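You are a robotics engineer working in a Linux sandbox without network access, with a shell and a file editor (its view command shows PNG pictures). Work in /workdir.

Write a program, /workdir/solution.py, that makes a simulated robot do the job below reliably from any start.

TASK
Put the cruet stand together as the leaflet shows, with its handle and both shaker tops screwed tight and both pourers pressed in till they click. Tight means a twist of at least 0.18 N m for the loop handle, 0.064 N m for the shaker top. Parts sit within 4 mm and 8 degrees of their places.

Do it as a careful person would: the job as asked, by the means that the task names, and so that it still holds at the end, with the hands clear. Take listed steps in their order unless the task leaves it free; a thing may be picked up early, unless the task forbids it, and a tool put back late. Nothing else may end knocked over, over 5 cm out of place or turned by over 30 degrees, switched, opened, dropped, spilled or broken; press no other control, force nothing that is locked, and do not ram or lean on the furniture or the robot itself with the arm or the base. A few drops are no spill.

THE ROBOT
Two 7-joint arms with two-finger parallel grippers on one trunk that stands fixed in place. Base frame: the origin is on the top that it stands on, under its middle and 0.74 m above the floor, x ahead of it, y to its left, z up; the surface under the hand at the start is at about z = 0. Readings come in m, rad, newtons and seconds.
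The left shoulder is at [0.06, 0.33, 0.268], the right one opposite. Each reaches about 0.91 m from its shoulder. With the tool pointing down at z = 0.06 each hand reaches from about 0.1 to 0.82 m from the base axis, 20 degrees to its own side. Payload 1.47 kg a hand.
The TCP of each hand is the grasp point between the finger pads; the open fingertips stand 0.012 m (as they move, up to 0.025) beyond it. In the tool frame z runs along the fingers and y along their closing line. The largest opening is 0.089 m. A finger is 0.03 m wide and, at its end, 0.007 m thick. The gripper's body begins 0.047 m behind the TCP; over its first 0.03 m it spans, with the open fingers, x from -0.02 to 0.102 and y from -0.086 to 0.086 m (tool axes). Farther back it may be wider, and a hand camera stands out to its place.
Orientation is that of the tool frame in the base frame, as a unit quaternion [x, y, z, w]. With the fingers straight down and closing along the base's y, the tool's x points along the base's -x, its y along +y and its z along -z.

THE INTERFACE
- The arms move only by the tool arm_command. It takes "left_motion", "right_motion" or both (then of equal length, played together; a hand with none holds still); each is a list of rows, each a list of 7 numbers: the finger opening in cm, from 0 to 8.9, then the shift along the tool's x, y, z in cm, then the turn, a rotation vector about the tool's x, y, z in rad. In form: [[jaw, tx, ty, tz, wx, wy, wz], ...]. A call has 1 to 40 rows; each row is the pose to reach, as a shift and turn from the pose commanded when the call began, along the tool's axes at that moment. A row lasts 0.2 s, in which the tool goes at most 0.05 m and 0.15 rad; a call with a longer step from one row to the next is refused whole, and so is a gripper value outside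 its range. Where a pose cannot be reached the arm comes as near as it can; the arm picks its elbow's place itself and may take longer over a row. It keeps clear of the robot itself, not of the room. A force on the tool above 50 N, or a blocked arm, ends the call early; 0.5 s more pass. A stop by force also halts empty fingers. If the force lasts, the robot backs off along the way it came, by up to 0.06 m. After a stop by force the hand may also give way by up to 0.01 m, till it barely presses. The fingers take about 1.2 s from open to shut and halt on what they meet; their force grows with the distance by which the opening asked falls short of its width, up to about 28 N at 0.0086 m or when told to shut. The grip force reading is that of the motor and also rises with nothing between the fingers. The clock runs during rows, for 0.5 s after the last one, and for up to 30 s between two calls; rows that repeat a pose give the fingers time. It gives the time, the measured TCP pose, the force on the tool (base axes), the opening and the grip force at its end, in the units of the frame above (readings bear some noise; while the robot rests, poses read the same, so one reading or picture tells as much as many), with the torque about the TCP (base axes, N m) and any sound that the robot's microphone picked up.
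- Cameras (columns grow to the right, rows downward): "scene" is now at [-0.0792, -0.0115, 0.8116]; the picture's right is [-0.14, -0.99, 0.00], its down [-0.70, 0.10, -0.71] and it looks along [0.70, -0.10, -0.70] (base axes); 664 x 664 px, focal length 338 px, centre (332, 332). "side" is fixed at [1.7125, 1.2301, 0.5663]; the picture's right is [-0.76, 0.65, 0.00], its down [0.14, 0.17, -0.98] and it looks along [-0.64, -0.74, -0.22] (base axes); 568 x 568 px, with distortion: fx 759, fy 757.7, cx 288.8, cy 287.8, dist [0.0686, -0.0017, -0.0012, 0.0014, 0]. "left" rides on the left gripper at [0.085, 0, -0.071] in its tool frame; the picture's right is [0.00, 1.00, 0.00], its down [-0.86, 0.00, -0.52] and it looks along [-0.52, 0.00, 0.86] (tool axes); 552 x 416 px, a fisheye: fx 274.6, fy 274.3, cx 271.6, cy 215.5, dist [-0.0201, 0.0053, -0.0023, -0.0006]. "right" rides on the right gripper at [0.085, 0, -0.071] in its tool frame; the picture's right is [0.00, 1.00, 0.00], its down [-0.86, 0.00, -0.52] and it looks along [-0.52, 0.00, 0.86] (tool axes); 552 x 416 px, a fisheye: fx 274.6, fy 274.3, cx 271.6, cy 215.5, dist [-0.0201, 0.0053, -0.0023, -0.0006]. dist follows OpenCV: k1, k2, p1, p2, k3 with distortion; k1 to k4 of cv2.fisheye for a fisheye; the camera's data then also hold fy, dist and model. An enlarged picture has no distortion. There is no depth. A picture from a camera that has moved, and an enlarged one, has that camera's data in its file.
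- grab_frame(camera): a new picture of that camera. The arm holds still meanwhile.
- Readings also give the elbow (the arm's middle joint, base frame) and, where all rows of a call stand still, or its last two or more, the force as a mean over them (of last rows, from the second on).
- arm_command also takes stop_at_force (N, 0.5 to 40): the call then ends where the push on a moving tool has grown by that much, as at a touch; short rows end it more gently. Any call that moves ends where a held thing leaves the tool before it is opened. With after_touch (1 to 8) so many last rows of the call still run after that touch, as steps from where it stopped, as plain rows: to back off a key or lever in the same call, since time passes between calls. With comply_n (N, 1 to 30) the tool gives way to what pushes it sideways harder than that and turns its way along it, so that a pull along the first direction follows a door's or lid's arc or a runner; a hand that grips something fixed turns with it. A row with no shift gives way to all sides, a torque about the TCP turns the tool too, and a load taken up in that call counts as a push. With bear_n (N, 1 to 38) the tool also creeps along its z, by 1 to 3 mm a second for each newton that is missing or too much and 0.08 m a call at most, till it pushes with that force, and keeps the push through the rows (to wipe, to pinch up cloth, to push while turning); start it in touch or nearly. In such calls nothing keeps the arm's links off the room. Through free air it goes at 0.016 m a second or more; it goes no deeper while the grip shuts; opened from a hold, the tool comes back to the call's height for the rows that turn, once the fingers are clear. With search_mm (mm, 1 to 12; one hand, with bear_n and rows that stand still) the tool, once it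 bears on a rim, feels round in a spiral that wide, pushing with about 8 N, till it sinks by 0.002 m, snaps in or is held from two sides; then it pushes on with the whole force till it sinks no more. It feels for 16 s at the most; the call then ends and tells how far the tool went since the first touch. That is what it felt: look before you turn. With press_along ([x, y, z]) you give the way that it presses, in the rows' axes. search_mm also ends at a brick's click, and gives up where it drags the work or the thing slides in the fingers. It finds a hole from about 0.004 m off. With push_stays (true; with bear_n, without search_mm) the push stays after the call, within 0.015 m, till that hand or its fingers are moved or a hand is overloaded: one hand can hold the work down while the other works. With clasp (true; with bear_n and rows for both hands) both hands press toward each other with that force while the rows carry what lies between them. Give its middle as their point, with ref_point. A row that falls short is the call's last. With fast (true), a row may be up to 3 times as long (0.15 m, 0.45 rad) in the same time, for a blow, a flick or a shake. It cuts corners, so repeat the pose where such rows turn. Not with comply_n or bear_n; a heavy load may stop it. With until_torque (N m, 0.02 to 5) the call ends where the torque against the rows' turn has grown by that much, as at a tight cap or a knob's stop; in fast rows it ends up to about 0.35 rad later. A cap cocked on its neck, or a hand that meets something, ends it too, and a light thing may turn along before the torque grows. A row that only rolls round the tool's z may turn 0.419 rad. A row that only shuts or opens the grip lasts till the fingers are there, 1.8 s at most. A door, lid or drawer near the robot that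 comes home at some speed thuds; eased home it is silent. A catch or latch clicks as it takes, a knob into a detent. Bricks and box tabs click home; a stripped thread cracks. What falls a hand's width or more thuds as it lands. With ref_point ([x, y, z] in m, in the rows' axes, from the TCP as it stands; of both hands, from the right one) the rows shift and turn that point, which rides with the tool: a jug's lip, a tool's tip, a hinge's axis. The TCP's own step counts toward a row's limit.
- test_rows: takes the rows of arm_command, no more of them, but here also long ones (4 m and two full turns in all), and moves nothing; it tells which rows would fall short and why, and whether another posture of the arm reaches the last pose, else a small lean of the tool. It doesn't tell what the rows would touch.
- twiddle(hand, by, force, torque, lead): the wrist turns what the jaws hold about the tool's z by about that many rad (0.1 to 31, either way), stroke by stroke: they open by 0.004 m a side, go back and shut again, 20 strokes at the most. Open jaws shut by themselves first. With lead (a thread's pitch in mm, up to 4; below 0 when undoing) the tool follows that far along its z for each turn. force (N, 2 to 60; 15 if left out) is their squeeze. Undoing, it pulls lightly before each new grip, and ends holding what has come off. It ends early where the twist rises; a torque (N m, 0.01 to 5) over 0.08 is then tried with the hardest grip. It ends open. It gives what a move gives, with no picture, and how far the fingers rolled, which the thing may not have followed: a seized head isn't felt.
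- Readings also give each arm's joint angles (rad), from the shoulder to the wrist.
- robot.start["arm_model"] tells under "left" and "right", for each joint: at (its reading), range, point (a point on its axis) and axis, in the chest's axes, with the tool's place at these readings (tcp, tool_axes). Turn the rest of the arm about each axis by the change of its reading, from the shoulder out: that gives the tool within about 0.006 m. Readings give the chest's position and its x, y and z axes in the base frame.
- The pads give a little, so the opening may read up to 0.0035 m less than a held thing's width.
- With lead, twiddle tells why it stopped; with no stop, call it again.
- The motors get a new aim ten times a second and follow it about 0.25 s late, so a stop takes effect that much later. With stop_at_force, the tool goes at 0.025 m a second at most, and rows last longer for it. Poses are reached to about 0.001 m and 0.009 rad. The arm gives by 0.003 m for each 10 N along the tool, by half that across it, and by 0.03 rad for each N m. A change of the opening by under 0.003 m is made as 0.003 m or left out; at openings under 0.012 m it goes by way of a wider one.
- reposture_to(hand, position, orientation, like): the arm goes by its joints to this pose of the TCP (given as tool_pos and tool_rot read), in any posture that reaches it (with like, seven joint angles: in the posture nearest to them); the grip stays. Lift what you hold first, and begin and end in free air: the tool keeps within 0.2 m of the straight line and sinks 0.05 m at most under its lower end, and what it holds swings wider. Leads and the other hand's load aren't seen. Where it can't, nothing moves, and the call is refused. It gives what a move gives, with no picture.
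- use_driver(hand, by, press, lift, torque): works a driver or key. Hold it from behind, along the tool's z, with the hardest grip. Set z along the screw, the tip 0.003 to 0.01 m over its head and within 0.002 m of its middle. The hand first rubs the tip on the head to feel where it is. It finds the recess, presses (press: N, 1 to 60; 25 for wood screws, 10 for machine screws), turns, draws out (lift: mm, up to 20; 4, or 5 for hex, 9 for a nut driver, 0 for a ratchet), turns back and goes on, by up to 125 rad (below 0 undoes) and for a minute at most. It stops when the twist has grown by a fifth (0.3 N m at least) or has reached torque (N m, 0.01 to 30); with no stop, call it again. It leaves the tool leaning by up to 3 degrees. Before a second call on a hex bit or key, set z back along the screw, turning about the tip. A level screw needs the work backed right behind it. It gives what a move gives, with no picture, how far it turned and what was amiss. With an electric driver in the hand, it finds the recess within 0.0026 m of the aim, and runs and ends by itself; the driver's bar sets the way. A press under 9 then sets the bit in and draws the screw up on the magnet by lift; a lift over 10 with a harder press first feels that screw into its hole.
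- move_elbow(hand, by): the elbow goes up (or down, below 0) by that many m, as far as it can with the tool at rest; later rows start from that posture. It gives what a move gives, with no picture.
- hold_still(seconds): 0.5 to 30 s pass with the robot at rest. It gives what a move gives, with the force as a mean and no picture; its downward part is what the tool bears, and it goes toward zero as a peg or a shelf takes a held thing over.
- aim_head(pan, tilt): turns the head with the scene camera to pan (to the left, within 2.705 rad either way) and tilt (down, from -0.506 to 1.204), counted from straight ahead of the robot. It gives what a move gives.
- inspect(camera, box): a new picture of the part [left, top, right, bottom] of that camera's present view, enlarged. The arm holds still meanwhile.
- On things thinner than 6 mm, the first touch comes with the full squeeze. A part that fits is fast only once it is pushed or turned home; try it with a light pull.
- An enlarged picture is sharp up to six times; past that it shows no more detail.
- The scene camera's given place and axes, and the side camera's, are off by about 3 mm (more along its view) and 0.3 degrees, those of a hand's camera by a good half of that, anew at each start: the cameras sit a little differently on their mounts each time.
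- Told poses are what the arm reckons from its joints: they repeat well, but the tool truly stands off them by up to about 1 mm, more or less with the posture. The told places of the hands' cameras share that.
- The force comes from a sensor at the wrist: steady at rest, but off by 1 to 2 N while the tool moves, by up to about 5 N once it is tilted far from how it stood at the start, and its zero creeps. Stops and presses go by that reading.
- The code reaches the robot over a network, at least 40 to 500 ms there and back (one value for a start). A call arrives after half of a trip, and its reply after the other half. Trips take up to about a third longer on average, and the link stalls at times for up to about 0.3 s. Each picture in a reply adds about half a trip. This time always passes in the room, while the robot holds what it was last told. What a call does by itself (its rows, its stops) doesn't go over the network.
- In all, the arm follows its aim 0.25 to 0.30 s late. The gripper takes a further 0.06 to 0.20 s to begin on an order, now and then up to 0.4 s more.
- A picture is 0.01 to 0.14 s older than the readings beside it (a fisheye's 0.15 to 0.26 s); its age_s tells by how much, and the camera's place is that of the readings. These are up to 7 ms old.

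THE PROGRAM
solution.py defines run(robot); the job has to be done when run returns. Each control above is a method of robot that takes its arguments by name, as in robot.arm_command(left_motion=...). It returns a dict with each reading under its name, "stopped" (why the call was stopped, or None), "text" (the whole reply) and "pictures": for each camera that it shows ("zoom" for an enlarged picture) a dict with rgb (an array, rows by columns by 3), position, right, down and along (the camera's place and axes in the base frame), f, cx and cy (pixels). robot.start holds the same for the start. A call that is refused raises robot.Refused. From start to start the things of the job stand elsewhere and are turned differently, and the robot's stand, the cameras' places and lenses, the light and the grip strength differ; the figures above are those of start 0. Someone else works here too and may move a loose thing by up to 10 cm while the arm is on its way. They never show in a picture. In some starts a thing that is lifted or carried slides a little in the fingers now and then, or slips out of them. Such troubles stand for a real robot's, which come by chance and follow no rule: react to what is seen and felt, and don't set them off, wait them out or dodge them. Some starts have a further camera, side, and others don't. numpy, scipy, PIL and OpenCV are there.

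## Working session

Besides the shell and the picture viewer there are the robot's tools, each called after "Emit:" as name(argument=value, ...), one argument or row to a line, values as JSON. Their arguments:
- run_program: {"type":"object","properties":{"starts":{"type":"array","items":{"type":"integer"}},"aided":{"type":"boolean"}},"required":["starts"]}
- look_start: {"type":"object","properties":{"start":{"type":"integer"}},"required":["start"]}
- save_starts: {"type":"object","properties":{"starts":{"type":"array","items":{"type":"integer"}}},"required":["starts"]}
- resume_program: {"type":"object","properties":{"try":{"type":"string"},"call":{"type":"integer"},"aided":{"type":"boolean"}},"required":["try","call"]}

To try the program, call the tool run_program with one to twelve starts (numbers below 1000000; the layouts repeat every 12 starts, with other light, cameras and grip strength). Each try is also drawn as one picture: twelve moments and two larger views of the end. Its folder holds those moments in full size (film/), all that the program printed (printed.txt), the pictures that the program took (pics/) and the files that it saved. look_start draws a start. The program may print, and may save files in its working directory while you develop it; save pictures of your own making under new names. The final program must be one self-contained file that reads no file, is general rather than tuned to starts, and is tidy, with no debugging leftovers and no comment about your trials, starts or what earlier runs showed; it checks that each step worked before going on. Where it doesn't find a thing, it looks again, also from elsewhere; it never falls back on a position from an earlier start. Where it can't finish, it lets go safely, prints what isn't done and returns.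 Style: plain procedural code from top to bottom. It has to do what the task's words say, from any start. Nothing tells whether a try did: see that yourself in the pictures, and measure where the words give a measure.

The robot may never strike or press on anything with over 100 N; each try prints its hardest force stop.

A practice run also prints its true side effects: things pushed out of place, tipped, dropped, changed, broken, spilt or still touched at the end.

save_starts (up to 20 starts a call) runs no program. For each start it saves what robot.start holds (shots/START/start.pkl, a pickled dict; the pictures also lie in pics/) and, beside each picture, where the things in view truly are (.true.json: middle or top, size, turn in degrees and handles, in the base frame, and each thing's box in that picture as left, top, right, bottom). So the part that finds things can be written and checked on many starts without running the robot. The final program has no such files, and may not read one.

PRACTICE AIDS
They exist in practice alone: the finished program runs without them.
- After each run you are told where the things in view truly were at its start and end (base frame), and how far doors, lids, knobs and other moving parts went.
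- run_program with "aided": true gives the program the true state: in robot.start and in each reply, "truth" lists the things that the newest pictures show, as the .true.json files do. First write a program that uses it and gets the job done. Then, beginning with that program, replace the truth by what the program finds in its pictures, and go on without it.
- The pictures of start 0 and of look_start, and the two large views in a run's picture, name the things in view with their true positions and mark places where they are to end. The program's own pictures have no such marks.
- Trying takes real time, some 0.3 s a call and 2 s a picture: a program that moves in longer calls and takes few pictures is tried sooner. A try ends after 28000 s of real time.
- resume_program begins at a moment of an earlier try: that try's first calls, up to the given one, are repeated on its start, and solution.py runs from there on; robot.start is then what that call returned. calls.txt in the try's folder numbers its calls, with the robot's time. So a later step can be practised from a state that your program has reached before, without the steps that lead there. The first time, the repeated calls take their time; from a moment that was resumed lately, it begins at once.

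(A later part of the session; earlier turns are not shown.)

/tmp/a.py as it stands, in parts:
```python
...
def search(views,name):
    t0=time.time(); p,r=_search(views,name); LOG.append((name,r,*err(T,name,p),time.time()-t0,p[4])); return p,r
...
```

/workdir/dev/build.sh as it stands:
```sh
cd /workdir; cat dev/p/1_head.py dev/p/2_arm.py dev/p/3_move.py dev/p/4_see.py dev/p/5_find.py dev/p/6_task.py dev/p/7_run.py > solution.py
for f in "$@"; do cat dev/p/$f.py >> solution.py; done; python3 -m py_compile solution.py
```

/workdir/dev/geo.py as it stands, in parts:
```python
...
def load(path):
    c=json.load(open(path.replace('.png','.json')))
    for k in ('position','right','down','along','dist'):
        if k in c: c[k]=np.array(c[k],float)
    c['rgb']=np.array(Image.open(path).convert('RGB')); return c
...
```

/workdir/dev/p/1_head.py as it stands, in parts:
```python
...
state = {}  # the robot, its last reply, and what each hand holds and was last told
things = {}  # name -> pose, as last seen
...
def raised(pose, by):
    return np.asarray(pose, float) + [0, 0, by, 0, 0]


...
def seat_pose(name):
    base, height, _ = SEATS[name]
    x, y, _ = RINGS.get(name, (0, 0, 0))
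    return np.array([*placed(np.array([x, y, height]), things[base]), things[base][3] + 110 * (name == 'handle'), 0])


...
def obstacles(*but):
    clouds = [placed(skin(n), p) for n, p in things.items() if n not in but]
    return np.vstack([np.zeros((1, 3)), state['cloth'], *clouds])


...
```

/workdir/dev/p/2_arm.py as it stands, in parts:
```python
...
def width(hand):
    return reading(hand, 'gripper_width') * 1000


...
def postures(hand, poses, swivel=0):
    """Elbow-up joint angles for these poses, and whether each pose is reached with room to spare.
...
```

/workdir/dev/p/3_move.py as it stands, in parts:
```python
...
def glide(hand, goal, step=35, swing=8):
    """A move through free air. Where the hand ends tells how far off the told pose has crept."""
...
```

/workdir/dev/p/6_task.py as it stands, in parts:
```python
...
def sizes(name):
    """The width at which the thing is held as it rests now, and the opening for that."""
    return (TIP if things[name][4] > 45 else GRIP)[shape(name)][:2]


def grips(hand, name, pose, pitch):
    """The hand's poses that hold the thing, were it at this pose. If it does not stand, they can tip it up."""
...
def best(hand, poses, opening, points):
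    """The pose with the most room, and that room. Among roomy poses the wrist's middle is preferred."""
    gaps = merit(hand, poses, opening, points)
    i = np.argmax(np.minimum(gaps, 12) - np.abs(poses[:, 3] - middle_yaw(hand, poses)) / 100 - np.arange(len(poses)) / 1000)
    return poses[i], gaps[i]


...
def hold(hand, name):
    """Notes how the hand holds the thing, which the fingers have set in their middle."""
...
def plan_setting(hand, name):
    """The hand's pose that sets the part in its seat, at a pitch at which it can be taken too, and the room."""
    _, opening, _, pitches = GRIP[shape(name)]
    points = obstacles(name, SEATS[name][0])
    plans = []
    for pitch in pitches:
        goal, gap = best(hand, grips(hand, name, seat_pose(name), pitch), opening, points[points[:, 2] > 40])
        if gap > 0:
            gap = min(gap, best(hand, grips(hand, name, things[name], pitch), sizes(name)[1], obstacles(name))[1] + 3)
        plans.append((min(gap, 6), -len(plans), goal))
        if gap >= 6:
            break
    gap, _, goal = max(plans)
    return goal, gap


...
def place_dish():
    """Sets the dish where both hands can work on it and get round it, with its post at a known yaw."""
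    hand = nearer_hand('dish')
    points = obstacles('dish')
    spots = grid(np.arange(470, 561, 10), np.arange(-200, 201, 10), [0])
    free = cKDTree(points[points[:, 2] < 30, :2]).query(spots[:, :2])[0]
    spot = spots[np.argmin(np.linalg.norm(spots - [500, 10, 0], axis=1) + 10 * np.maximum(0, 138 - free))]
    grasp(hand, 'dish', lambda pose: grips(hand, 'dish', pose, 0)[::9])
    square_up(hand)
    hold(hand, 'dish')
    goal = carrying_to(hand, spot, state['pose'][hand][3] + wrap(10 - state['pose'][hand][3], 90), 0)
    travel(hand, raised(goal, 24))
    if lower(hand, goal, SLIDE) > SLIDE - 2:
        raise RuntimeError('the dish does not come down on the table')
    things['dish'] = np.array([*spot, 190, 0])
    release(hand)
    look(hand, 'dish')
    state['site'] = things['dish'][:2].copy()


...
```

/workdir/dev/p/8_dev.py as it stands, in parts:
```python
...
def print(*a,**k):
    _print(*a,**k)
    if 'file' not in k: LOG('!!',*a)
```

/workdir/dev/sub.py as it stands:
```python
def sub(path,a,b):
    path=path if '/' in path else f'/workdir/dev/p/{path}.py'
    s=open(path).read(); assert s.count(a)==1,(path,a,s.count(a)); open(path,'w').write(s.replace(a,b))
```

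```bash
cd /workdir; python3 - <<'E'
exec(open('/workdir/dev/sub.py').read())
sub('6_task', """            gap = min(gap, best(hand, grips(hand, name, things[name], pitch), sizes(name)[1], obstacles(name))[1] + 3)
""", """            taking = best(hand, grips(hand, name, things[name], pitch), sizes(name)[1], obstacles(name))[1]
            # The part comes in over the handle, and the arm must not be stretched out up there.
            elbow = postures(hand, raised(goal, 190 - seat_pose(name)[2]))[0][0, 3]
            gap = min(gap, taking + 3, 10 * elbow)
""")
sub('6_task', """    hold(hand, 'dish')
    goal =""", """    hold(hand, 'dish')
    glide(hand, raised(state['pose'][hand], 24), step=10)
    if width(hand) < 7:
        raise RuntimeError('the post has slipped down out of the fingers')
    goal =""")
E
bash dev/build.sh 8_dev
```

```text
(no output)
```

Emit:
run_program(
  starts=[113,114,115,116,117,118,119,120],
  aided=true,
)

```text
start 113: the program ran to its end; ended at 1343 s after 622 calls; force stops 0; side effects: none; picture: runs/055_start113/film.png
truly, at the start (base frame, m): cruet stand dish middle [0.586, -0.139, 0.044], turned 12.0 degrees; ring carrier middle [0.47, -0.462, 0.038], turned 98.0 degrees; oil cruet middle [0.616, -0.387, 0.059], turned 98.0 degrees; vinegar cruet middle [0.468, 0.095, 0.059], turned 96.0 degrees; salt shaker middle [0.567, 0.106, 0.035], turned 96.0 degrees; pepper shaker middle [0.627, -0.466, 0.035], turned 98.0 degrees; toothpick holder middle [0.657, 0.111, 0.038], turned 96.0 degrees; loop handle middle [0.577, -0.548, 0.052], turned 98.0 degrees; pourer middle [0.673, 0.288, 0.016], turned -13.0 degrees; pourer middle [0.584, 0.257, 0.016], turned -43.0 degrees; shaker top middle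 [0.468, 0.194, 0.013], turned 83.0 degrees; shaker top middle [0.56, 0.185, 0.013], turned 75.0 degrees; cruet leaflet middle [0.223, -0.038, 0.133], turned 86.0 degrees; right cruet tray middle [0.56, 0.176, 0.008], turned 96.0 degrees; red staff t-shirt middle [0.513, 0.487, 0.044], its own corners (two of the hem, then the upper outer ends) [[0.521, 0.392, 0.005], [0.494, 0.497, 0.002], [0.642, 0.406, 0.012], [0.453, 0.417, 0.001]], the middle of its top edge [0.545, 0.597, 0.005], 12% lying open
truly, at the end (base frame, m): cruet stand dish middle [0.504, -0.113, 0.044], turned 69.0 degrees; ring carrier middle [0.497, -0.11, 0.04], turned -112.0 degrees; oil cruet middle [0.546, -0.091, 0.061], turned 137.0 degrees; vinegar cruet middle [0.52, -0.157, 0.061], turned 77.0 degrees; salt shaker middle [0.498, -0.059, 0.037], turned 84.0 degrees; pepper shaker middle [0.462, -0.148, 0.037], turned 8.0 degrees; toothpick holder middle [0.457, -0.095, 0.04], turned -35.0 degrees; loop handle middle [0.504, -0.113, 0.122], turned -111.0 degrees; pourer middle [0.546, -0.091, 0.131], turned 58.0 degrees; pourer middle [0.52, -0.157, 0.131], turned -89.0 degrees; shaker top middle [0.498, -0.059, 0.065], turned -40.0 degrees; shaker top middle [0.462, -0.148, 0.065], turned 126.0 degrees; red staff t-shirt middle [0.513, 0.487, 0.044], its own corners (two of the hem, then the upper outer ends) [[0.521, 0.392, 0.005], [0.494, 0.497, 0.002], [0.642, 0.406, 0.012], [0.453, 0.417, 0.001]], the middle of its top edge [0.545, 0.597, 0.005], 12% lying open; left cruet tray middle [0.527, -0.474, 0.01], turned 98.0 degrees
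The cruet stand is together.

start 114: the program ran to its end; ended at 1187 s after 630 calls; force stops 0; side effects: none; picture: runs/055_start114/film.png
truly, at the start (base frame, m): cruet stand dish middle [0.563, -0.036, 0.044], turned 49.0 degrees; ring carrier middle [0.437, -0.322, 0.038], turned 81.0 degrees; oil cruet middle [0.598, -0.292, 0.059], turned 81.0 degrees; vinegar cruet middle [0.389, 0.264, 0.059], turned 89.0 degrees; salt shaker middle [0.489, 0.261, 0.035], turned 89.0 degrees; pepper shaker middle [0.585, -0.371, 0.035], turned 81.0 degrees; toothpick holder middle [0.579, 0.254, 0.038], turned 89.0 degrees; loop handle middle [0.514, -0.436, 0.052], turned 81.0 degrees; pourer middle [0.445, 0.474, 0.015], turned 97.0 degrees; pourer middle [0.391, 0.329, 0.016], turned -118.0 degrees; shaker top middle [0.607, 0.337, 0.013], turned -64.0 degrees; shaker top middle [0.481, 0.35, 0.013], turned 137.0 degrees; cruet leaflet middle [0.169, 0.002, 0.133], turned 87.0 degrees; right cruet tray middle [0.491, 0.331, 0.008], turned 89.0 degrees; left cruet tray middle [0.487, -0.35, 0.01], turned 81.0 degrees
truly, at the end (base frame, m): cruet stand dish middle [0.503, 0.008, 0.044], turned -51.0 degrees; ring carrier middle [0.509, 0.012, 0.04], turned 129.0 degrees; oil cruet middle [0.503, -0.04, 0.061], turned 151.0 degrees; vinegar cruet middle [0.458, 0.017, 0.061], turned 89.0 degrees; salt shaker middle [0.552, -0.014, 0.037], turned -29.0 degrees; pepper shaker middle [0.495, 0.059, 0.037], turned 153.0 degrees; toothpick holder middle [0.542, 0.039, 0.04], turned 128.0 degrees; loop handle middle [0.503, 0.008, 0.122], turned 130.0 degrees; pourer middle [0.458, 0.017, 0.131], turned -122.0 degrees; pourer middle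 [0.503, -0.04, 0.131], turned -121.0 degrees; shaker top middle [0.495, 0.059, 0.065], turned -72.0 degrees; shaker top middle [0.552, -0.014, 0.065], turned -101.0 degrees; red staff t-shirt middle [0.462, 0.637, 0.044], its own corners (two of the hem, then the upper outer ends) [[0.471, 0.543, 0.005], [0.443, 0.647, 0.002], [0.592, 0.556, 0.012], [0.403, 0.567, 0.001]], the middle of its top edge [0.495, 0.748, 0.005], 12% lying open; left cruet tray middle [0.487, -0.35, 0.01], turned 81.0 degrees; right cruet tray middle [0.491, 0.331, 0.008], turned 89.0 degrees
Mishap: the pepper is not where it should be.
The cruet stand is together.

start 115: the program ran to its end; ended at 1243 s after 620 calls; force stops 0; side effects: none; picture: runs/055_start115/film.png
truly, at the start (base frame, m): cruet stand dish middle [0.516, 0.134, 0.044], turned 83.0 degrees; ring carrier middle [0.42, -0.179, 0.038], turned 88.0 degrees; oil cruet middle [0.577, -0.13, 0.059], turned 88.0 degrees; vinegar cruet middle [0.397, 0.355, 0.059], turned 90.0 degrees; salt shaker middle [0.497, 0.355, 0.035], turned 90.0 degrees; pepper shaker middle [0.573, -0.21, 0.035], turned 88.0 degrees; toothpick holder middle [0.587, 0.35, 0.038], turned 90.0 degrees; loop handle middle [0.511, -0.283, 0.052], turned 88.0 degrees; pourer middle [0.411, 0.452, 0.016], turned -83.0 degrees; pourer middle [0.496, 0.588, 0.012], turned 29.0 degrees; shaker top middle [0.535, 0.417, 0.013], turned -179.0 degrees; shaker top middle [0.472, 0.435, 0.013], turned 14.0 degrees; right cruet tray middle [0.497, 0.425, 0.008], turned 90.0 degrees; cruet leaflet middle [0.176, -0.006, 0.133], turned 93.0 degrees; left cruet tray middle [0.474, -0.201, 0.01], turned 88.0 degrees
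truly, at the end (base frame, m): cruet stand dish middle [0.497, 0.065, 0.044], turned 37.0 degrees; ring carrier middle [0.504, 0.07, 0.04], turned 128.0 degrees; oil cruet middle [0.496, 0.017, 0.061], turned 138.0 degrees; vinegar cruet middle [0.452, 0.076, 0.061], turned 90.0 degrees; salt shaker middle [0.547, 0.044, 0.037], turned -30.0 degrees; pepper shaker middle [0.489, 0.117, 0.037], turned 168.0 degrees; toothpick holder middle [0.538, 0.096, 0.04], turned 139.0 degrees; loop handle middle [0.497, 0.065, 0.122], turned -47.0 degrees; pourer middle [0.496, 0.017, 0.131], turned -78.0 degrees; pourer middle [0.452, 0.076, 0.131], turned -143.0 degrees; shaker top middle [0.489, 0.117, 0.065], turned -37.0 degrees; shaker top middle [0.547, 0.044, 0.065], turned -11.0 degrees; right cruet tray middle [0.497, 0.425, 0.008], turned 90.0 degrees; red staff t-shirt middle [0.463, 0.737, 0.044], its own corners (two of the hem, then the upper outer ends) [[0.472, 0.642, 0.005], [0.444, 0.747, 0.002], [0.592, 0.656, 0.012], [0.403, 0.667, 0.001]], the middle of its top edge [0.495, 0.848, 0.005], 12% lying open; left cruet tray middle [0.474, -0.201, 0.01], turned 88.0 degrees
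Mishap: the dish is not where it should be.
The cruet stand is together.

start 116: the program ran to its end; ended at 1157 s after 597 calls; force stops 0; side effects: none; picture: runs/055_start116/film.png
truly, at the start (base frame, m): cruet stand dish middle [0.613, -0.135, 0.044], turned 176.0 degrees; ring carrier middle [0.492, -0.409, 0.038], turned 91.0 degrees; oil cruet middle [0.646, -0.353, 0.059], turned 91.0 degrees; vinegar cruet middle [0.447, 0.105, 0.059], turned 90.0 degrees; salt shaker middle [0.547, 0.105, 0.035], turned 90.0 degrees; pepper shaker middle [0.647, -0.433, 0.035], turned 91.0 degrees; toothpick holder middle [0.637, 0.1, 0.038], turned 90.0 degrees; loop handle middle [0.587, -0.508, 0.052], turned 91.0 degrees; pourer middle [0.629, 0.316, 0.015], turned 66.0 degrees; pourer middle [0.481, 0.153, 0.016], turned 159.0 degrees; shaker top middle [0.584, 0.162, 0.013], turned 5.0 degrees; shaker top middle [0.553, 0.342, 0.009], turned 46.0 degrees; right cruet tray middle [0.547, 0.175, 0.008], turned 90.0 degrees; cruet leaflet middle [0.223, -0.028, 0.133], turned 100.0 degrees; red staff t-shirt middle [0.513, 0.487, 0.044], its own corners (two of the hem, then the upper outer ends) [[0.521, 0.392, 0.005], [0.494, 0.497, 0.002], [0.642, 0.406, 0.012], [0.453, 0.417, 0.001]], the middle of its top edge [0.545, 0.597, 0.005], 12% lying open
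truly, at the end (base frame, m): cruet stand dish middle [0.503, -0.103, 0.044], turned -112.0 degrees; ring carrier middle [0.496, -0.1, 0.04], turned -111.0 degrees; oil cruet middle [0.545, -0.081, 0.061], turned 119.0 degrees; vinegar cruet middle [0.518, -0.147, 0.061], turned 79.0 degrees; salt shaker middle [0.497, -0.05, 0.037], turned 76.0 degrees; pepper shaker middle [0.46, -0.137, 0.037], turned -66.0 degrees; toothpick holder middle [0.456, -0.085, 0.04], turned -159.0 degrees; loop handle middle [0.503, -0.103, 0.122], turned -109.0 degrees; pourer middle [0.545, -0.081, 0.131], turned 35.0 degrees; pourer middle [0.518, -0.147, 0.131], turned -115.0 degrees; shaker top middle [0.46, -0.137, 0.065], turned -32.0 degrees; shaker top middle [0.497, -0.05, 0.065], turned 141.0 degrees; red staff t-shirt middle [0.513, 0.487, 0.044], its own corners (two of the hem, then the upper outer ends) [[0.521, 0.392, 0.005], [0.494, 0.497, 0.002], [0.642, 0.406, 0.012], [0.453, 0.417, 0.001]], the middle of its top edge [0.545, 0.597, 0.005], 12% lying open; left cruet tray middle [0.547, -0.429, 0.01], turned 91.0 degrees
The cruet stand is together.

start 117: the program ran to its end; ended at 1467 s after 678 calls; force stops 0; side effects: none; picture: runs/055_start117/film.png
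truly, at the start (base frame, m): cruet stand dish middle [0.589, -0.125, 0.044], turned -151.0 degrees; ring carrier middle [0.476, -0.408, 0.038], turned 87.0 degrees; oil cruet middle [0.633, -0.362, 0.059], turned 87.0 degrees; vinegar cruet middle [0.463, 0.1, 0.059], turned 90.0 degrees; salt shaker middle [0.563, 0.099, 0.035], turned 90.0 degrees; pepper shaker middle [0.629, -0.442, 0.035], turned 87.0 degrees; toothpick holder middle [0.653, 0.093, 0.038], turned 90.0 degrees; loop handle middle [0.565, -0.513, 0.052], turned 87.0 degrees; pourer middle [0.527, 0.221, 0.016], turned -136.0 degrees; pourer middle [0.449, 0.319, 0.014], turned 109.0 degrees; shaker top middle [0.624, 0.272, 0.013], turned 17.0 degrees; shaker top middle [0.58, 0.18, 0.013], turned 35.0 degrees; cruet leaflet middle [0.231, -0.037, 0.133], turned 98.0 degrees; right cruet tray middle [0.563, 0.169, 0.008], turned 90.0 degrees; red staff t-shirt middle [0.512, 0.487, 0.044], its own corners (two of the hem, then the upper outer ends) [[0.521, 0.393, 0.005], [0.493, 0.497, 0.002], [0.642, 0.406, 0.012], [0.453, 0.417, 0.001]], the middle of its top edge [0.545, 0.598, 0.005], 12% lying open
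truly, at the end (base frame, m): cruet stand dish middle [0.502, -0.113, 0.044], turned -131.0 degrees; ring carrier middle [0.496, -0.108, 0.04], turned -131.0 degrees; oil cruet middle [0.549, -0.106, 0.061], turned 98.0 degrees; vinegar cruet middle [0.502, -0.16, 0.061], turned 49.0 degrees; salt shaker middle [0.514, -0.062, 0.037], turned -71.0 degrees; pepper shaker middle [0.451, -0.132, 0.037], turned -116.0 degrees; toothpick holder middle [0.464, -0.08, 0.04], turned 159.0 degrees; loop handle middle [0.502, -0.113, 0.122], turned -129.0 degrees; pourer middle [0.549, -0.106, 0.131], turned 60.0 degrees; pourer middle [0.502, -0.16, 0.131], turned -110.0 degrees; shaker top middle [0.514, -0.062, 0.065], turned 136.0 degrees; shaker top middle [0.451, -0.132, 0.065], turned 54.0 degrees; red staff t-shirt middle [0.512, 0.487, 0.044], its own corners (two of the hem, then the upper outer ends) [[0.521, 0.393, 0.005], [0.493, 0.497, 0.002], [0.642, 0.406, 0.012], [0.453, 0.417, 0.001]], the middle of its top edge [0.545, 0.598, 0.005], 12% lying open; left cruet tray middle [0.529, -0.431, 0.01], turned 87.0 degrees
Mishap: the pepper is not where it should be.
The cruet stand is together.

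start 118: the program ran to its end; ended at 1300 s after 727 calls; force stops 0; side effects: none; picture: runs/055_start118/film.png
truly, at the start (base frame, m): cruet stand dish middle [0.637, -0.096, 0.044], turned 179.0 degrees; ring carrier middle [0.498, -0.452, 0.038], turned 80.0 degrees; oil cruet middle [0.659, -0.424, 0.059], turned 80.0 degrees; vinegar cruet middle [0.456, 0.109, 0.059], turned 87.0 degrees; salt shaker middle [0.556, 0.105, 0.035], turned 87.0 degrees; pepper shaker middle [0.646, -0.502, 0.035], turned 80.0 degrees; toothpick holder middle [0.646, 0.095, 0.038], turned 87.0 degrees; loop handle middle [0.574, -0.566, 0.052], turned 80.0 degrees; pourer middle [0.459, 0.224, 0.016], turned -68.0 degrees; pourer middle [0.51, 0.162, 0.016], turned 151.0 degrees; shaker top middle [0.583, 0.154, 0.013], turned 40.0 degrees; shaker top middle [0.664, 0.191, 0.013], turned 177.0 degrees; cruet leaflet middle [0.232, -0.117, 0.133], turned 92.0 degrees; right cruet tray middle [0.56, 0.175, 0.008], turned 87.0 degrees; red staff t-shirt middle [0.512, 0.487, 0.044], its own corners (two of the hem, then the upper outer ends) [[0.521, 0.393, 0.005], [0.493, 0.497, 0.002], [0.642, 0.406, 0.012], [0.453, 0.417, 0.001]], the middle of its top edge [0.545, 0.598, 0.005], 12% lying open
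truly, at the end (base frame, m): cruet stand dish middle [0.467, -0.031, 0.044], turned -67.0 degrees; ring carrier middle [0.46, -0.034, 0.04], turned -66.0 degrees; oil cruet middle [0.48, 0.013, 0.061], turned 116.0 degrees; vinegar cruet middle [0.51, -0.053, 0.061], turned 97.0 degrees; salt shaker middle [0.423, 0.002, 0.037], turned -170.0 degrees; pepper shaker middle [0.461, -0.084, 0.037], turned 0.0 degrees; toothpick holder middle [0.421, -0.051, 0.04], turned -13.0 degrees; loop handle middle [0.467, -0.031, 0.122], turned -67.0 degrees; pourer middle [0.48, 0.013, 0.131], turned 33.0 degrees; pourer middle [0.51, -0.053, 0.131], turned 17.0 degrees; shaker top middle [0.423, 0.002, 0.065], turned -67.0 degrees; shaker top middle [0.461, -0.084, 0.065], turned -169.0 degrees; red staff t-shirt middle [0.512, 0.487, 0.044], its own corners (two of the hem, then the upper outer ends) [[0.521, 0.393, 0.005], [0.493, 0.497, 0.002], [0.642, 0.406, 0.012], [0.453, 0.417, 0.001]], the middle of its top edge [0.545, 0.598, 0.005], 12% lying open; left cruet tray middle [0.488, -0.247, 0.01], turned 87.0 degrees
Mishap: the dish is not where it should be.
The cruet stand is together.

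start 119: the program ran to its end; ended at 1536 s after 815 calls; force stops 0; side effects: none; picture: runs/055_start119/film.png
truly, at the start (base frame, m): cruet stand dish middle [0.524, -0.066, 0.044], turned 64.0 degrees; ring carrier middle [0.431, -0.323, 0.038], turned 92.0 degrees; oil cruet middle [0.583, -0.263, 0.059], turned 92.0 degrees; vinegar cruet middle [0.397, 0.255, 0.059], turned 90.0 degrees; salt shaker middle [0.497, 0.255, 0.035], turned 90.0 degrees; pepper shaker middle [0.586, -0.343, 0.035], turned 92.0 degrees; toothpick holder middle [0.587, 0.25, 0.038], turned 90.0 degrees; loop handle middle [0.528, -0.42, 0.052], turned 92.0 degrees; pourer middle [0.514, 0.468, 0.014], turned 93.0 degrees; pourer middle [0.442, 0.425, 0.016], turned -75.0 degrees; shaker top middle [0.478, 0.334, 0.013], turned 153.0 degrees; shaker top middle [0.401, 0.365, 0.013], turned -43.0 degrees; cruet leaflet middle [0.164, 0.015, 0.133], turned 88.0 degrees; right cruet tray middle [0.497, 0.325, 0.008], turned 90.0 degrees
truly, at the end (base frame, m): cruet stand dish middle [0.497, 0.069, 0.044], turned 112.0 degrees; ring carrier middle [0.494, 0.076, 0.04], turned -158.0 degrees; oil cruet middle [0.542, 0.054, 0.061], turned 59.0 degrees; vinegar cruet middle [0.475, 0.027, 0.061], turned 5.0 degrees; salt shaker middle [0.53, 0.111, 0.037], turned 61.0 degrees; pepper shaker middle [0.443, 0.075, 0.037], turned -158.0 degrees; toothpick holder middle [0.478, 0.115, 0.04], turned -82.0 degrees; loop handle middle [0.497, 0.069, 0.122], turned -157.0 degrees; pourer middle [0.542, 0.054, 0.131], turned -123.0 degrees; pourer middle [0.475, 0.027, 0.131], turned -172.0 degrees; shaker top middle [0.443, 0.075, 0.065], turned -32.0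 degrees; shaker top middle [0.53, 0.111, 0.065], turned -170.0 degrees; red staff t-shirt middle [0.463, 0.637, 0.044], its own corners (two of the hem, then the upper outer ends) [[0.472, 0.542, 0.005], [0.444, 0.647, 0.002], [0.592, 0.556, 0.012], [0.403, 0.567, 0.001]], the middle of its top edge [0.495, 0.748, 0.005], 12% lying open; right cruet tray middle [0.497, 0.325, 0.008], turned 90.0 degrees; left cruet tray middle [0.468, -0.299, 0.01], turned 89.0 degrees
Mishap: the dish is not where it should be.
Mishap: the pourer 1 has slipped out of the fingers.
Mishap: the pourer 2 has slipped out of the fingers.
The cruet stand is together.

start 120: the program ran to its end; ended at 1174 s after 631 calls; force stops 0; side effects: none; picture: runs/055_start120/film.png
truly, at the start (base frame, m): cruet stand dish middle [0.567, -0.191, 0.044], turned -154.0 degrees; ring carrier middle [0.497, -0.463, 0.038], turned 78.0 degrees; oil cruet middle [0.66, -0.443, 0.059], turned 78.0 degrees; vinegar cruet middle [0.447, 0.105, 0.059], turned 90.0 degrees; salt shaker middle [0.547, 0.105, 0.035], turned 90.0 degrees; pepper shaker middle [0.642, -0.521, 0.035], turned 78.0 degrees; toothpick holder middle [0.637, 0.1, 0.038], turned 90.0 degrees; loop handle middle [0.568, -0.581, 0.052], turned 78.0 degrees; pourer middle [0.484, 0.172, 0.016], turned -130.0 degrees; pourer middle [0.447, 0.282, 0.016], turned -134.0 degrees; shaker top middle [0.542, 0.334, 0.009], turned -163.0 degrees; shaker top middle [0.647, 0.332, 0.009], turned 12.0 degrees; cruet leaflet middle [0.222, -0.08, 0.133], turned 88.0 degrees; right cruet tray middle [0.547, 0.175, 0.008], turned 90.0 degrees; red staff t-shirt middle [0.513, 0.487, 0.044], its own corners (two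 of the hem, then the upper outer ends) [[0.521, 0.392, 0.005], [0.494, 0.497, 0.002], [0.642, 0.406, 0.012], [0.453, 0.417, 0.001]], the middle of its top edge [0.545, 0.597, 0.005], 12% lying open
truly, at the end (base frame, m): cruet stand dish middle [0.501, -0.101, 0.044], turned -131.0 degrees; ring carrier middle [0.495, -0.096, 0.04], turned -131.0 degrees; oil cruet middle [0.548, -0.094, 0.061], turned 99.0 degrees; vinegar cruet middle [0.5, -0.149, 0.061], turned 60.0 degrees; salt shaker middle [0.512, -0.05, 0.037], turned 86.0 degrees; pepper shaker middle [0.45, -0.121, 0.037], turned -16.0 degrees; toothpick holder middle [0.464, -0.069, 0.04], turned 170.0 degrees; loop handle middle [0.501, -0.101, 0.122], turned -129.0 degrees; pourer middle [0.548, -0.094, 0.131], turned 39.0 degrees; pourer middle [0.5, -0.149, 0.131], turned -131.0 degrees; shaker top middle [0.45, -0.121, 0.065], turned 69.0 degrees; shaker top middle [0.512, -0.05, 0.065], turned 109.0 degrees; red staff t-shirt middle [0.513, 0.487, 0.044], its own corners (two of the hem, then the upper outer ends) [[0.521, 0.392, 0.005], [0.494, 0.497, 0.002], [0.642, 0.406, 0.012], [0.453, 0.417, 0.001]], the middle of its top edge [0.545, 0.597, 0.005], 12% lying open; left cruet tray middle [0.546, -0.494, 0.01], turned 78.0 degrees
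The cruet stand is together.
```

```bash
cd /workdir; for s in 118 119; do echo "--- $s"; grep -n "tray [12] \[\|^== STEP\|^!! \|^       dish" runs/055_start$s/log.txt | cut -c1-110; done; python3 - <<'E'
import pickle,glob
for s in (118,119):
    last=None
    for f in sorted(glob.glob(f'/workdir/runs/055_start{s}/[sk]*.pkl'),key=lambda f:f[-7:]):
        k=pickle.load(open(f,'rb'))
        T=k.get('truth') or [t for v in k.get('views',[]) for t in v['truth']]
        for t in T:
            if t['name']=='left cruet tray':
                c=(t['centre'][:2],t['yaw'])
                if c!=last: print(s,f[-8:],'calls',k['calls'],k.get('name'),c); last=c
E
```

```text
--- 118
1:== STEP place_dish () a001 after call 0
33:       tray 1 [560.5, 176.5, 0.0, -2.4, 0.0] 
34:       tray 2 [544.8, -478.2, 0.0, 170.4, 0.0] 
35:       dish [635.9, -93.9, 0.0, 0.0, 0.0] ERR [-1.1, 2.1, 0.0] true yaw 179 tilt 0
68:== STEP calibrate ('left',) a006 after call 56
83:== STEP calibrate ('right',) a010 after call 69
98:== STEP fit_carrier () a014 after call 82
120:== STEP fit_handle () a020 after call 101
135:!! Mishap: the dish is not where it should be.
164:       tray 1 [558.8, 179.0, 0.0, -3.3, 0.0] 
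165:       tray 2 [486.2, -247.2, 0.0, 177.2, 0.0] 
166:       dish [462.6, -30.9, 0.0, 173.6, 0.0] ERR [0.6, 0.1, 0.0] true yaw 173 tilt 0
303:== STEP fill_ring ('holder',) a040 after call 273
325:== STEP fill_ring ('pepper',) a046 after call 292
359:== STEP fill_ring ('salt',) a055 after call 322
397:== STEP fit_top ('top 1',) a064 after call 356
503:== STEP fit_top ('top 2',) a075 after call 456
642:== STEP fill_ring ('oil',) a092 after call 587
664:== STEP fill_ring ('vinegar',) a098 after call 606
688:== STEP fit_pourer ('pourer 1',) a104 after call 627
742:== STEP fit_pourer ('pourer 2',) a115 after call 675
800:!! The cruet stand is together.
--- 119
1:== STEP place_dish () a001 after call 0
33:       tray 1 [486.2, -341.8, 0.0, 182.3, 0.0] 
34:       tray 2 [496.0, 322.8, 0.0, -0.2, 0.0] 
35:       dish [524.1, -67.2, 0.0, 0.0, 0.0] ERR [0.1, -1.2, 0.0] true yaw 64 tilt 0
80:== STEP calibrate ('left',) a006 after call 68
93:== STEP calibrate ('right',) a010 after call 79
108:== STEP fit_carrier () a014 after call 92
130:== STEP fit_handle () a020 after call 111
143:!! Mishap: the dish is not where it should be.
169:       tray 1 [463.0, -298.2, 0.0, 179.0, 0.0] 
170:       tray 2 [495.0, 322.8, 0.0, -0.2, 0.0] 
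171:       dish [493.4, 70.4, 0.0, 184.5, 0.0] ERR [-0.6, 0.4, 0.0] true yaw 95 tilt 0
275:== STEP fill_ring ('holder',) a034 after call 250
298:== STEP fill_ring ('pepper',) a040 after call 270
352:== STEP fill_ring ('salt',) a052 after call 319
404:== STEP fit_top ('top 1',) a064 after call 366
490:== STEP fit_top ('top 2',) a075 after call 446
608:== STEP fill_ring ('oil',) a089 after call 557
630:== STEP fill_ring ('vinegar',) a095 after call 576
652:== STEP fit_pourer ('pourer 1',) a101 after call 595
663:!! Mishap: the pourer 1 has slipped out of the fingers.
681:       tray 1 [465.2, -296.8, 0.0, 178.9, 0.0] 
682:       tray 2 [495.0, 326.5, 0.0, -0.2, 0.0] 
683:       dish [496.8, 68.8, 0.0, 242.6, 0.0] ERR [-1.2, -0.2, 0.0] true yaw 153 tilt 0
750:== STEP fit_pourer ('pourer 2',) a115 after call 689
778:!! Mishap: the pourer 2 has slipped out of the fingers.
794:       tray 1 [463.2, -299.0, 0.0, 178.8, 0.0] 
795:       tray 2 [495.5, 326.2, 0.0, -0.2, 0.0] 
796:       dish [496.8, 68.8, 0.0, 242.6, 0.0] ERR [-1.2, -0.2, 0.0] true yaw 153 tilt 0
882:!! The cruet stand is together.
118 s002.pkl calls 39 None ([0.548, -0.481], 80.0)
118 k023.pkl calls 113 handle ([0.488, -0.247], 87.0)
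119 s002.pkl calls 39 None ([0.486, -0.341], 92.0)
119 k023.pkl calls 121 handle ([0.471, -0.147], 95.0)
119 s025.pkl calls 164 None ([0.468, -0.299], 89.0)
```

View /workdir/runs/055_start118/film.png

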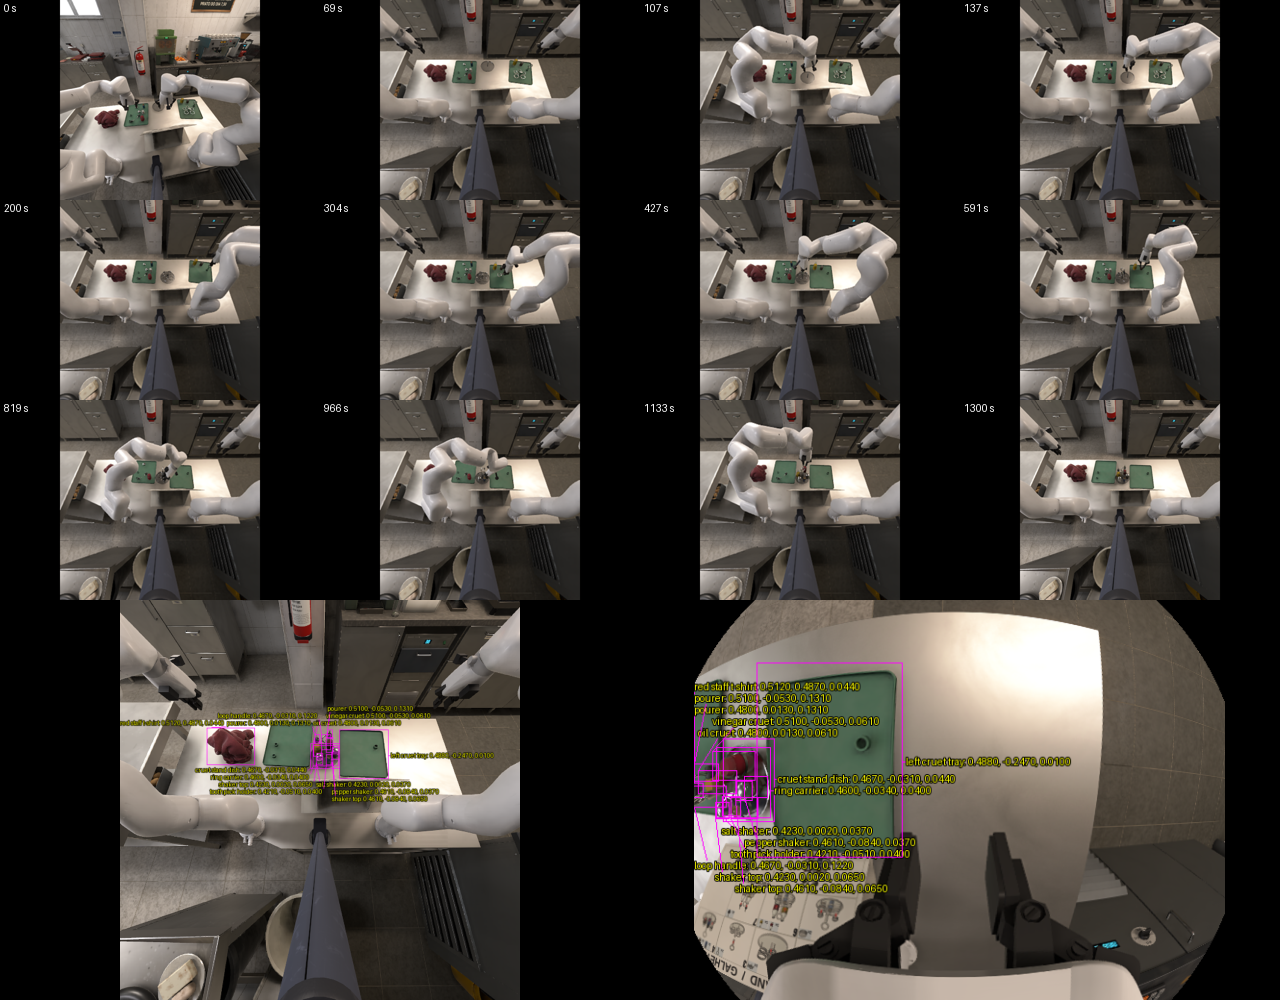

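```bash
cd /workdir; c() { sed -e 's/ \[[-0-9., ]*\]\( stopped.*\)\?$/\1/' | cut -c1-150; }; sed -n 121,142p runs/055_start118/log.txt | c; echo; sed -n 131,150p runs/055_start119/log.txt | c; echo; for r in runs/05[25]_*; do echo -n "$r "; awk '/STEP fit_handle/{a=1} a&&/set_jaws<grasp/{b=1; printf "%s %s %s %s | ", $10,$11,$12,$13; next} b&&/^#/{printf "%s %s %s %s | ", $7,$10,$11,$12; n++; if(n==2){print ""; exit}}' $r/log.txt; done
```

```text
   GRASP right [572.8, -564.8, 80.0, -278.6, 0.0] gap 40.0 opening 40
#102 183 set_elbow<travel r [472.0, -88.9, 260.1, -79.9, 0.1] F[-0.1, -0.1, -0.2] T0.01 w39.8
#103 184 set_elbow<travel r [472.0, -88.8, 259.7, -79.9, 0.1] F[0.1, 0.0, 0.1] T0.01 w39.8
#104 189 travel<grasp r [572.6, -565.2, 140.1, 171.1, -0.0] F[0.0, -0.2, -0.1] T0.01 w39.8
   LOOK k021 handle [574.1, -566.5, 4.0, 348.6, 0.0] rate 0.62 moved 2.2 ERR [0.1, -0.5, 0.0] true yaw 170 tilt 0
#106 191 grasp<insert r [574.3, -566.2, 134.7, 168.6, -0.0] F[0.1, -0.2, 0.0] T0.0 w39.8
   LOOK k022 handle [574.2, -566.4, 4.0, 348.6, 0.0] rate 0.57 moved 0.2 ERR [0.2, -0.4, 0.0] true yaw 170 tilt 0
#108 194 grasp<insert r [574.3, -566.7, 115.3, 78.7, 0.2] F[0.1, -0.1, 0.0] T0.0 w39.8
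#109 196 grasp<insert r [574.3, -566.5, 79.3, 78.8, 0.2] F[0.0, -0.3, -0.1] T0.01 w39.8
#110 198 set_jaws<grasp r [574.2, -566.5, 79.6, 78.8, 0.1] F[0.1, -0.2, 0.0] T0.0 w8.2
#111 200 travel<deliver r [574.0, -566.1, 109.0, 78.8, 0.1] F[0.0, 0.0, -1.5] T0.0 w8.2
#112 206 travel<deliver r [472.1, -88.9, 187.4, -149.7, -0.1] F[0.1, -0.3, -1.1] T0.01 w8.2
   INHAND k023 handle shift [0.0, 0.1, 0.0] rate 0.36 ERR [-34.6, -20.6, 12.2] true yaw -150 tilt 28
   LOOK k024 dish [465.9, -89.9, 0.0, -182.3, 0.0] rate 0.05 moved 6.2 ERR [3.9, -58.9, 0.0] true yaw 173 tilt 0
!! Mishap: the dish is not where it should be.
#115 208 travel<let_go r [472.1, -89.1, 187.3, -149.7, -0.1] F[0.1, -0.2, -1.2] T0.0 w8.2
#116 214 travel<let_go r [574.2, -566.7, 104.5, 78.8, 0.0] F[-0.2, -0.2, -1.3] T0.0 w8.2
#117 216 let_go<attempt r [575.0, -566.2, 90.5, 78.8, 0.0] F[0.1, 0.0, 0.2] T0.01 w8.2 stopped in row 8 (right hand): TOUCH
#118 218 set_jaws<let_go r [573.8, -566.1, 90.6, 78.3, 0.0] F[0.0, 0.0, 0.0] T0.0 w39.8
#119 221 let_go<attempt r [573.0, -566.6, 150.9, 77.8, -0.0] F[0.2, 0.0, -0.1] T0.0 w39.8
#120 222 set_elbow<travel r [572.4, -566.4, 259.8, 77.8, 0.1] F[0.0, -0.2, 0.1] T0.01 w39.8
#121 224 set_elbow<travel r [573.7, -566.0, 260.2, 78.4, -0.0] F[0.1, -0.2, -0.1] T0.01 w39.8

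   GRASP right [530.0, -420.2, 80.0, -268.5, 0.0] gap 40.0 opening 40
#112 217 travel<grasp r [529.7, -420.6, 139.9, -178.6, -0.0] F[0.5, 1.0, 0.2] T0.01 w39.4
   LOOK k021 handle [528.5, -419.4, 4.0, -1.3, 0.0] rate 0.47 moved 1.7 ERR [0.5, 0.6, 0.0] true yaw 182 tilt 0
#114 219 grasp<insert r [528.4, -418.9, 134.5, 178.7, 0.0] F[0.0, 0.6, 0.4] T0.0 w39.4
   LOOK k022 handle [529.0, -419.6, 4.0, 4.5, 0.0] rate 0.48 moved 0.6 ERR [1.0, 0.4, 0.0] true yaw 182 tilt 0
#116 223 grasp<insert r [528.9, -420.1, 115.3, 94.6, 0.1] F[0.2, 1.0, 0.3] T0.01 w39.4
#117 225 grasp<insert r [529.1, -419.4, 79.9, 94.6, 0.1] F[-0.1, 0.9, 0.7] T0.01 w39.4
#118 227 set_jaws<grasp r [528.9, -419.5, 80.0, 94.6, 0.2] F[-0.4, 0.8, 0.9] T0.01 w8.2
#119 229 travel<deliver r [528.7, -419.5, 109.3, 94.6, 0.2] F[-0.3, 0.5, -1.1] T0.0 w7.5
#120 234 travel<deliver r [498.1, 9.4, 188.7, -149.6, 0.3] F[0.1, 0.7, -0.8] T0.01 w7.5
   INHAND k023 handle shift [-0.0, -1.0, 0.0] rate 0.63 ERR [-5.2, -1.5, 18.7] true yaw -60 tilt 7
   LOOK k024 dish [503.5, 10.2, 0.0, -173.3, 0.0] rate 0.06 moved 6.0 ERR [9.5, -59.8, 0.0] true yaw 95 tilt 0
!! Mishap: the dish is not where it should be.
#123 236 travel<let_go r [497.9, 9.5, 189.4, -149.6, 0.3] F[0.0, 0.8, -0.7] T0.01 w7.5
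#124 242 travel<let_go r [528.8, -419.3, 105.1, 94.6, -0.0] F[0.6, 1.1, -0.3] T0.0 w8.2
#125 243 let_go<attempt r [529.7, -419.1, 105.3, 94.6, 0.1] F[0.4, 1.2, 0.4] T0.01 w8.2 stopped in row 3 (right hand): TOUCH
#126 245 set_jaws<let_go r [529.7, -419.1, 105.2, 94.6, 0.1] F[0.1, 0.6, 0.3] T0.0 w39.4
#127 248 let_go<attempt r [529.1, -419.2, 165.2, 94.6, 0.1] F[0.2, 0.6, 0.4] T0.0 w39.4
#128 250 set_elbow<travel r [528.9, -419.6, 259.9, 94.6, 0.1] F[-0.2, 1.1, 0.2] T0.01 w39.4
#129 251 set_elbow<travel r [529.9, -418.5, 259.6, 94.6, -0.0] F[0.0, 0.7, 0.3] T0.0 w39.4

runs/052_start101 F[0.3, -0.2, 0.5] T0.0 | 109.8, F[0.4, -0.3, -1.0] | 186.4, F[0.3, -0.4, -0.8] | 
runs/052_start103 F[-0.8, 0.9, -0.6] T0.01 | 110.8, F[-0.4, 0.8, -1.6] | 187.3, F[-0.2, 0.7, -1.7] | 
runs/052_start106 F[-0.5, -0.4, 0.1] T-0.01 | 110.3, F[-0.2, -0.1, -1.0] | 188.0, F[0.1, -0.2, -1.0] | 
runs/052_start108 F[-0.3, 0.3, 0.1] T0.01 | 109.6, F[0.0, -0.2, -1.3] | 187.3, F[0.0, 0.1, -1.2] | 
runs/052_start109 F[-1.1, -0.4, 0.4] T0.01 | 110.6, F[-0.3, -0.5, -1.1] | 189.1, F[-0.4, -0.5, -0.9] | 
runs/052_start110 F[-0.3, -0.2, 0.3] T0.01 | 110.7, F[0.0, 0.2, -1.6] | 187.2, F[0.0, 0.2, -1.5] | 
runs/052_start111 F[-0.6, 0.0, 0.3] T0.0 | 110.3, F[-0.1, 0.1, -1.3] | 186.9, F[-0.1, -0.3, -1.0] | 
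runs/052_start112 F[-0.7, 0.5, 0.6] T0.01 | 110.8, F[-0.2, 0.5, -0.7] | 187.9, F[-0.4, 0.3, -0.8] | 
runs/055_start113 F[-0.3, 0.1, 0.2] T0.0 | 110.3, F[0.0, 0.1, -1.0] | 188.5, F[0.1, -0.1, -1.2] | 
runs/055_start114 F[-0.7, 0.1, 0.0] T-0.01 | 110.3, F[-0.5, 0.0, -0.7] | 188.0, F[-0.5, -0.2, -0.8] | 
runs/055_start115 F[-0.2, 0.2, -0.3] T-0.01 | 109.7, F[-0.1, 0.2, -1.3] | 186.4, F[-0.1, 0.2, -1.3] | 
runs/055_start116 F[-0.2, 0.1, 0.1] T0.01 | 110.6, F[-0.2, -0.1, -1.3] | 188.2, F[-0.1, -0.2, -1.2] | 
runs/055_start117 F[0.1, 0.0, 0.0] T0.01 | 110.6, F[0.2, -0.1, -1.3] | 188.3, F[0.3, -0.2, -1.0] | 
runs/055_start118 F[0.1, -0.2, 0.0] T0.0 | 109.0, F[0.0, 0.0, -1.5] | 187.4, F[0.1, -0.3, -1.1] | 
runs/055_start119 F[-0.4, 0.8, 0.9] T0.01 | 109.3, F[-0.3, 0.5, -1.1] | 188.7, F[0.1, 0.7, -0.8] | 
runs/055_start120 F[0.2, 0.4, 0.3] T0.0 | 109.1, F[0.2, 0.3, -1.0] | 186.7, F[0.4, 0.2, -0.9] | 
```

```bash
cd /workdir; cat > dev/trays.py <<'E'
import pickle,glob,sys,re,numpy as np
runs=[r for p in sys.argv[1:] for r in sorted(glob.glob(f'/workdir/runs/{p}'))]
n=0
for run in runs:
    last={}; prev=None
    fs=sorted(glob.glob(run+'/[sk][0-9]*.pkl'),key=lambda f:f[-7:])
    n+=bool(fs)
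    for f in fs:
        try: k=pickle.load(open(f,'rb'))
        except Exception: continue
        T=k.get('truth') or [t for v in k.get('views',[]) for t in v['truth']]
        for t in T:
            if 'tray' in t['name'] or 'leaflet' in t['name'] or 'shirt' in t['name']:
                c=np.array(t['centre'][:2])*1000
                if t['name'] in last and np.linalg.norm(c-last[t['name']][0])>3:
                    print(run.split('/')[-1],t['name'],'moved',np.round(c-last[t['name']][0]),'between',last[t['name']][1],'and',(k['calls'],k.get('name')),'fitted',len(k['fitted']))
                last[t['name']]=(c,(k['calls'],k.get('name')))
print(n,'runs')
E
python3 dev/trays.py '03*' '04*' '05*' | cut -c1-170; echo; grep -H INHAND runs/0[3-5]*/log.txt | python3 -c "
import sys,re,collections
D=collections.defaultdict(list)
for l in sys.stdin:
    m=re.search(r'runs/(\S+)/log.txt:\s+INHAND k\d+ (\w+).* shift (\[[^]]*\]) rate (\S+) ERR (\[[^]]*\]) true yaw \S+ tilt (\d+)',l)
    if m:
        s=-eval(m.group(3))[2]+eval(m.group(5))[2]; D[m.group(2)].append((round(s),int(m.group(6))))
for k,v in D.items(): print(k,len(v),sorted([a for a in v if a[0]>3 or a[1]>4]))
"
```

```text
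032_start4 red staff t-shirt moved [7. 2.] between (182, None) and (186, 'handle') fitted 1
032_start4 red staff t-shirt moved [-3. -1.] between (186, 'handle') and (223, None) fitted 1
034_start1 cruet leaflet moved [5. 0.] between (37, None) and (41, 'dish') fitted 0
034_start11 cruet leaflet moved [10.  2.] between (193, 'dish') and (205, 'holder') fitted 2
034_start11 cruet leaflet moved [  5. -15.] between (357, 'top 2') and (362, 'top 2') fitted 6
034_start6 cruet leaflet moved [ 3. -2.] between (384, 'top 1') and (396, 'top 2') fitted 6
046_start60 right cruet tray moved [3. 1.] between (701, 'top 1') and (742, None) fitted 5
046_start60 right cruet tray moved [-15. -12.] between (829, 'top 1') and (839, 'top 1') fitted 5
046_start60 right cruet tray moved [-16. -15.] between (845, 'top 1') and (856, 'top 1') fitted 5
046_start64 right cruet tray moved [1. 4.] between (385, 'top 1') and (394, 'top 1') fitted 5
046_start67 left cruet tray moved [  1. -20.] between (293, 'handle') and (303, 'handle') fitted 1
046_start67 left cruet tray moved [-2.  4.] between (491, 'handle') and (533, None) fitted 1
055_start118 left cruet tray moved [-60. 234.] between (107, 'handle') and (113, 'handle') fitted 1
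055_start118 cruet leaflet moved [-9.  2.] between (101, 'carrier') and (113, 'handle') fitted 1
055_start118 right cruet tray moved [0. 4.] between (101, 'carrier') and (113, 'handle') fitted 1
055_start119 left cruet tray moved [-15. 194.] between (115, 'handle') and (121, 'handle') fitted 1
055_start119 left cruet tray moved [  -3. -152.] between (122, 'dish') and (164, None) fitted 1
85 runs

carrier 71 [(5, 1), (5, 1), (5, 1), (6, 1), (6, 1), (6, 1), (7, 2), (8, 2)]
handle 68 [(-7, 53), (4, 0), (4, 3), (12, 28), (19, 7)]
holder 62 []
pepper 61 []
salt 60 []
top 109 [(4, 2), (4, 2)]
oil 53 [(4, 0), (6, 0)]
vinegar 53 []
pourer 104 []
```

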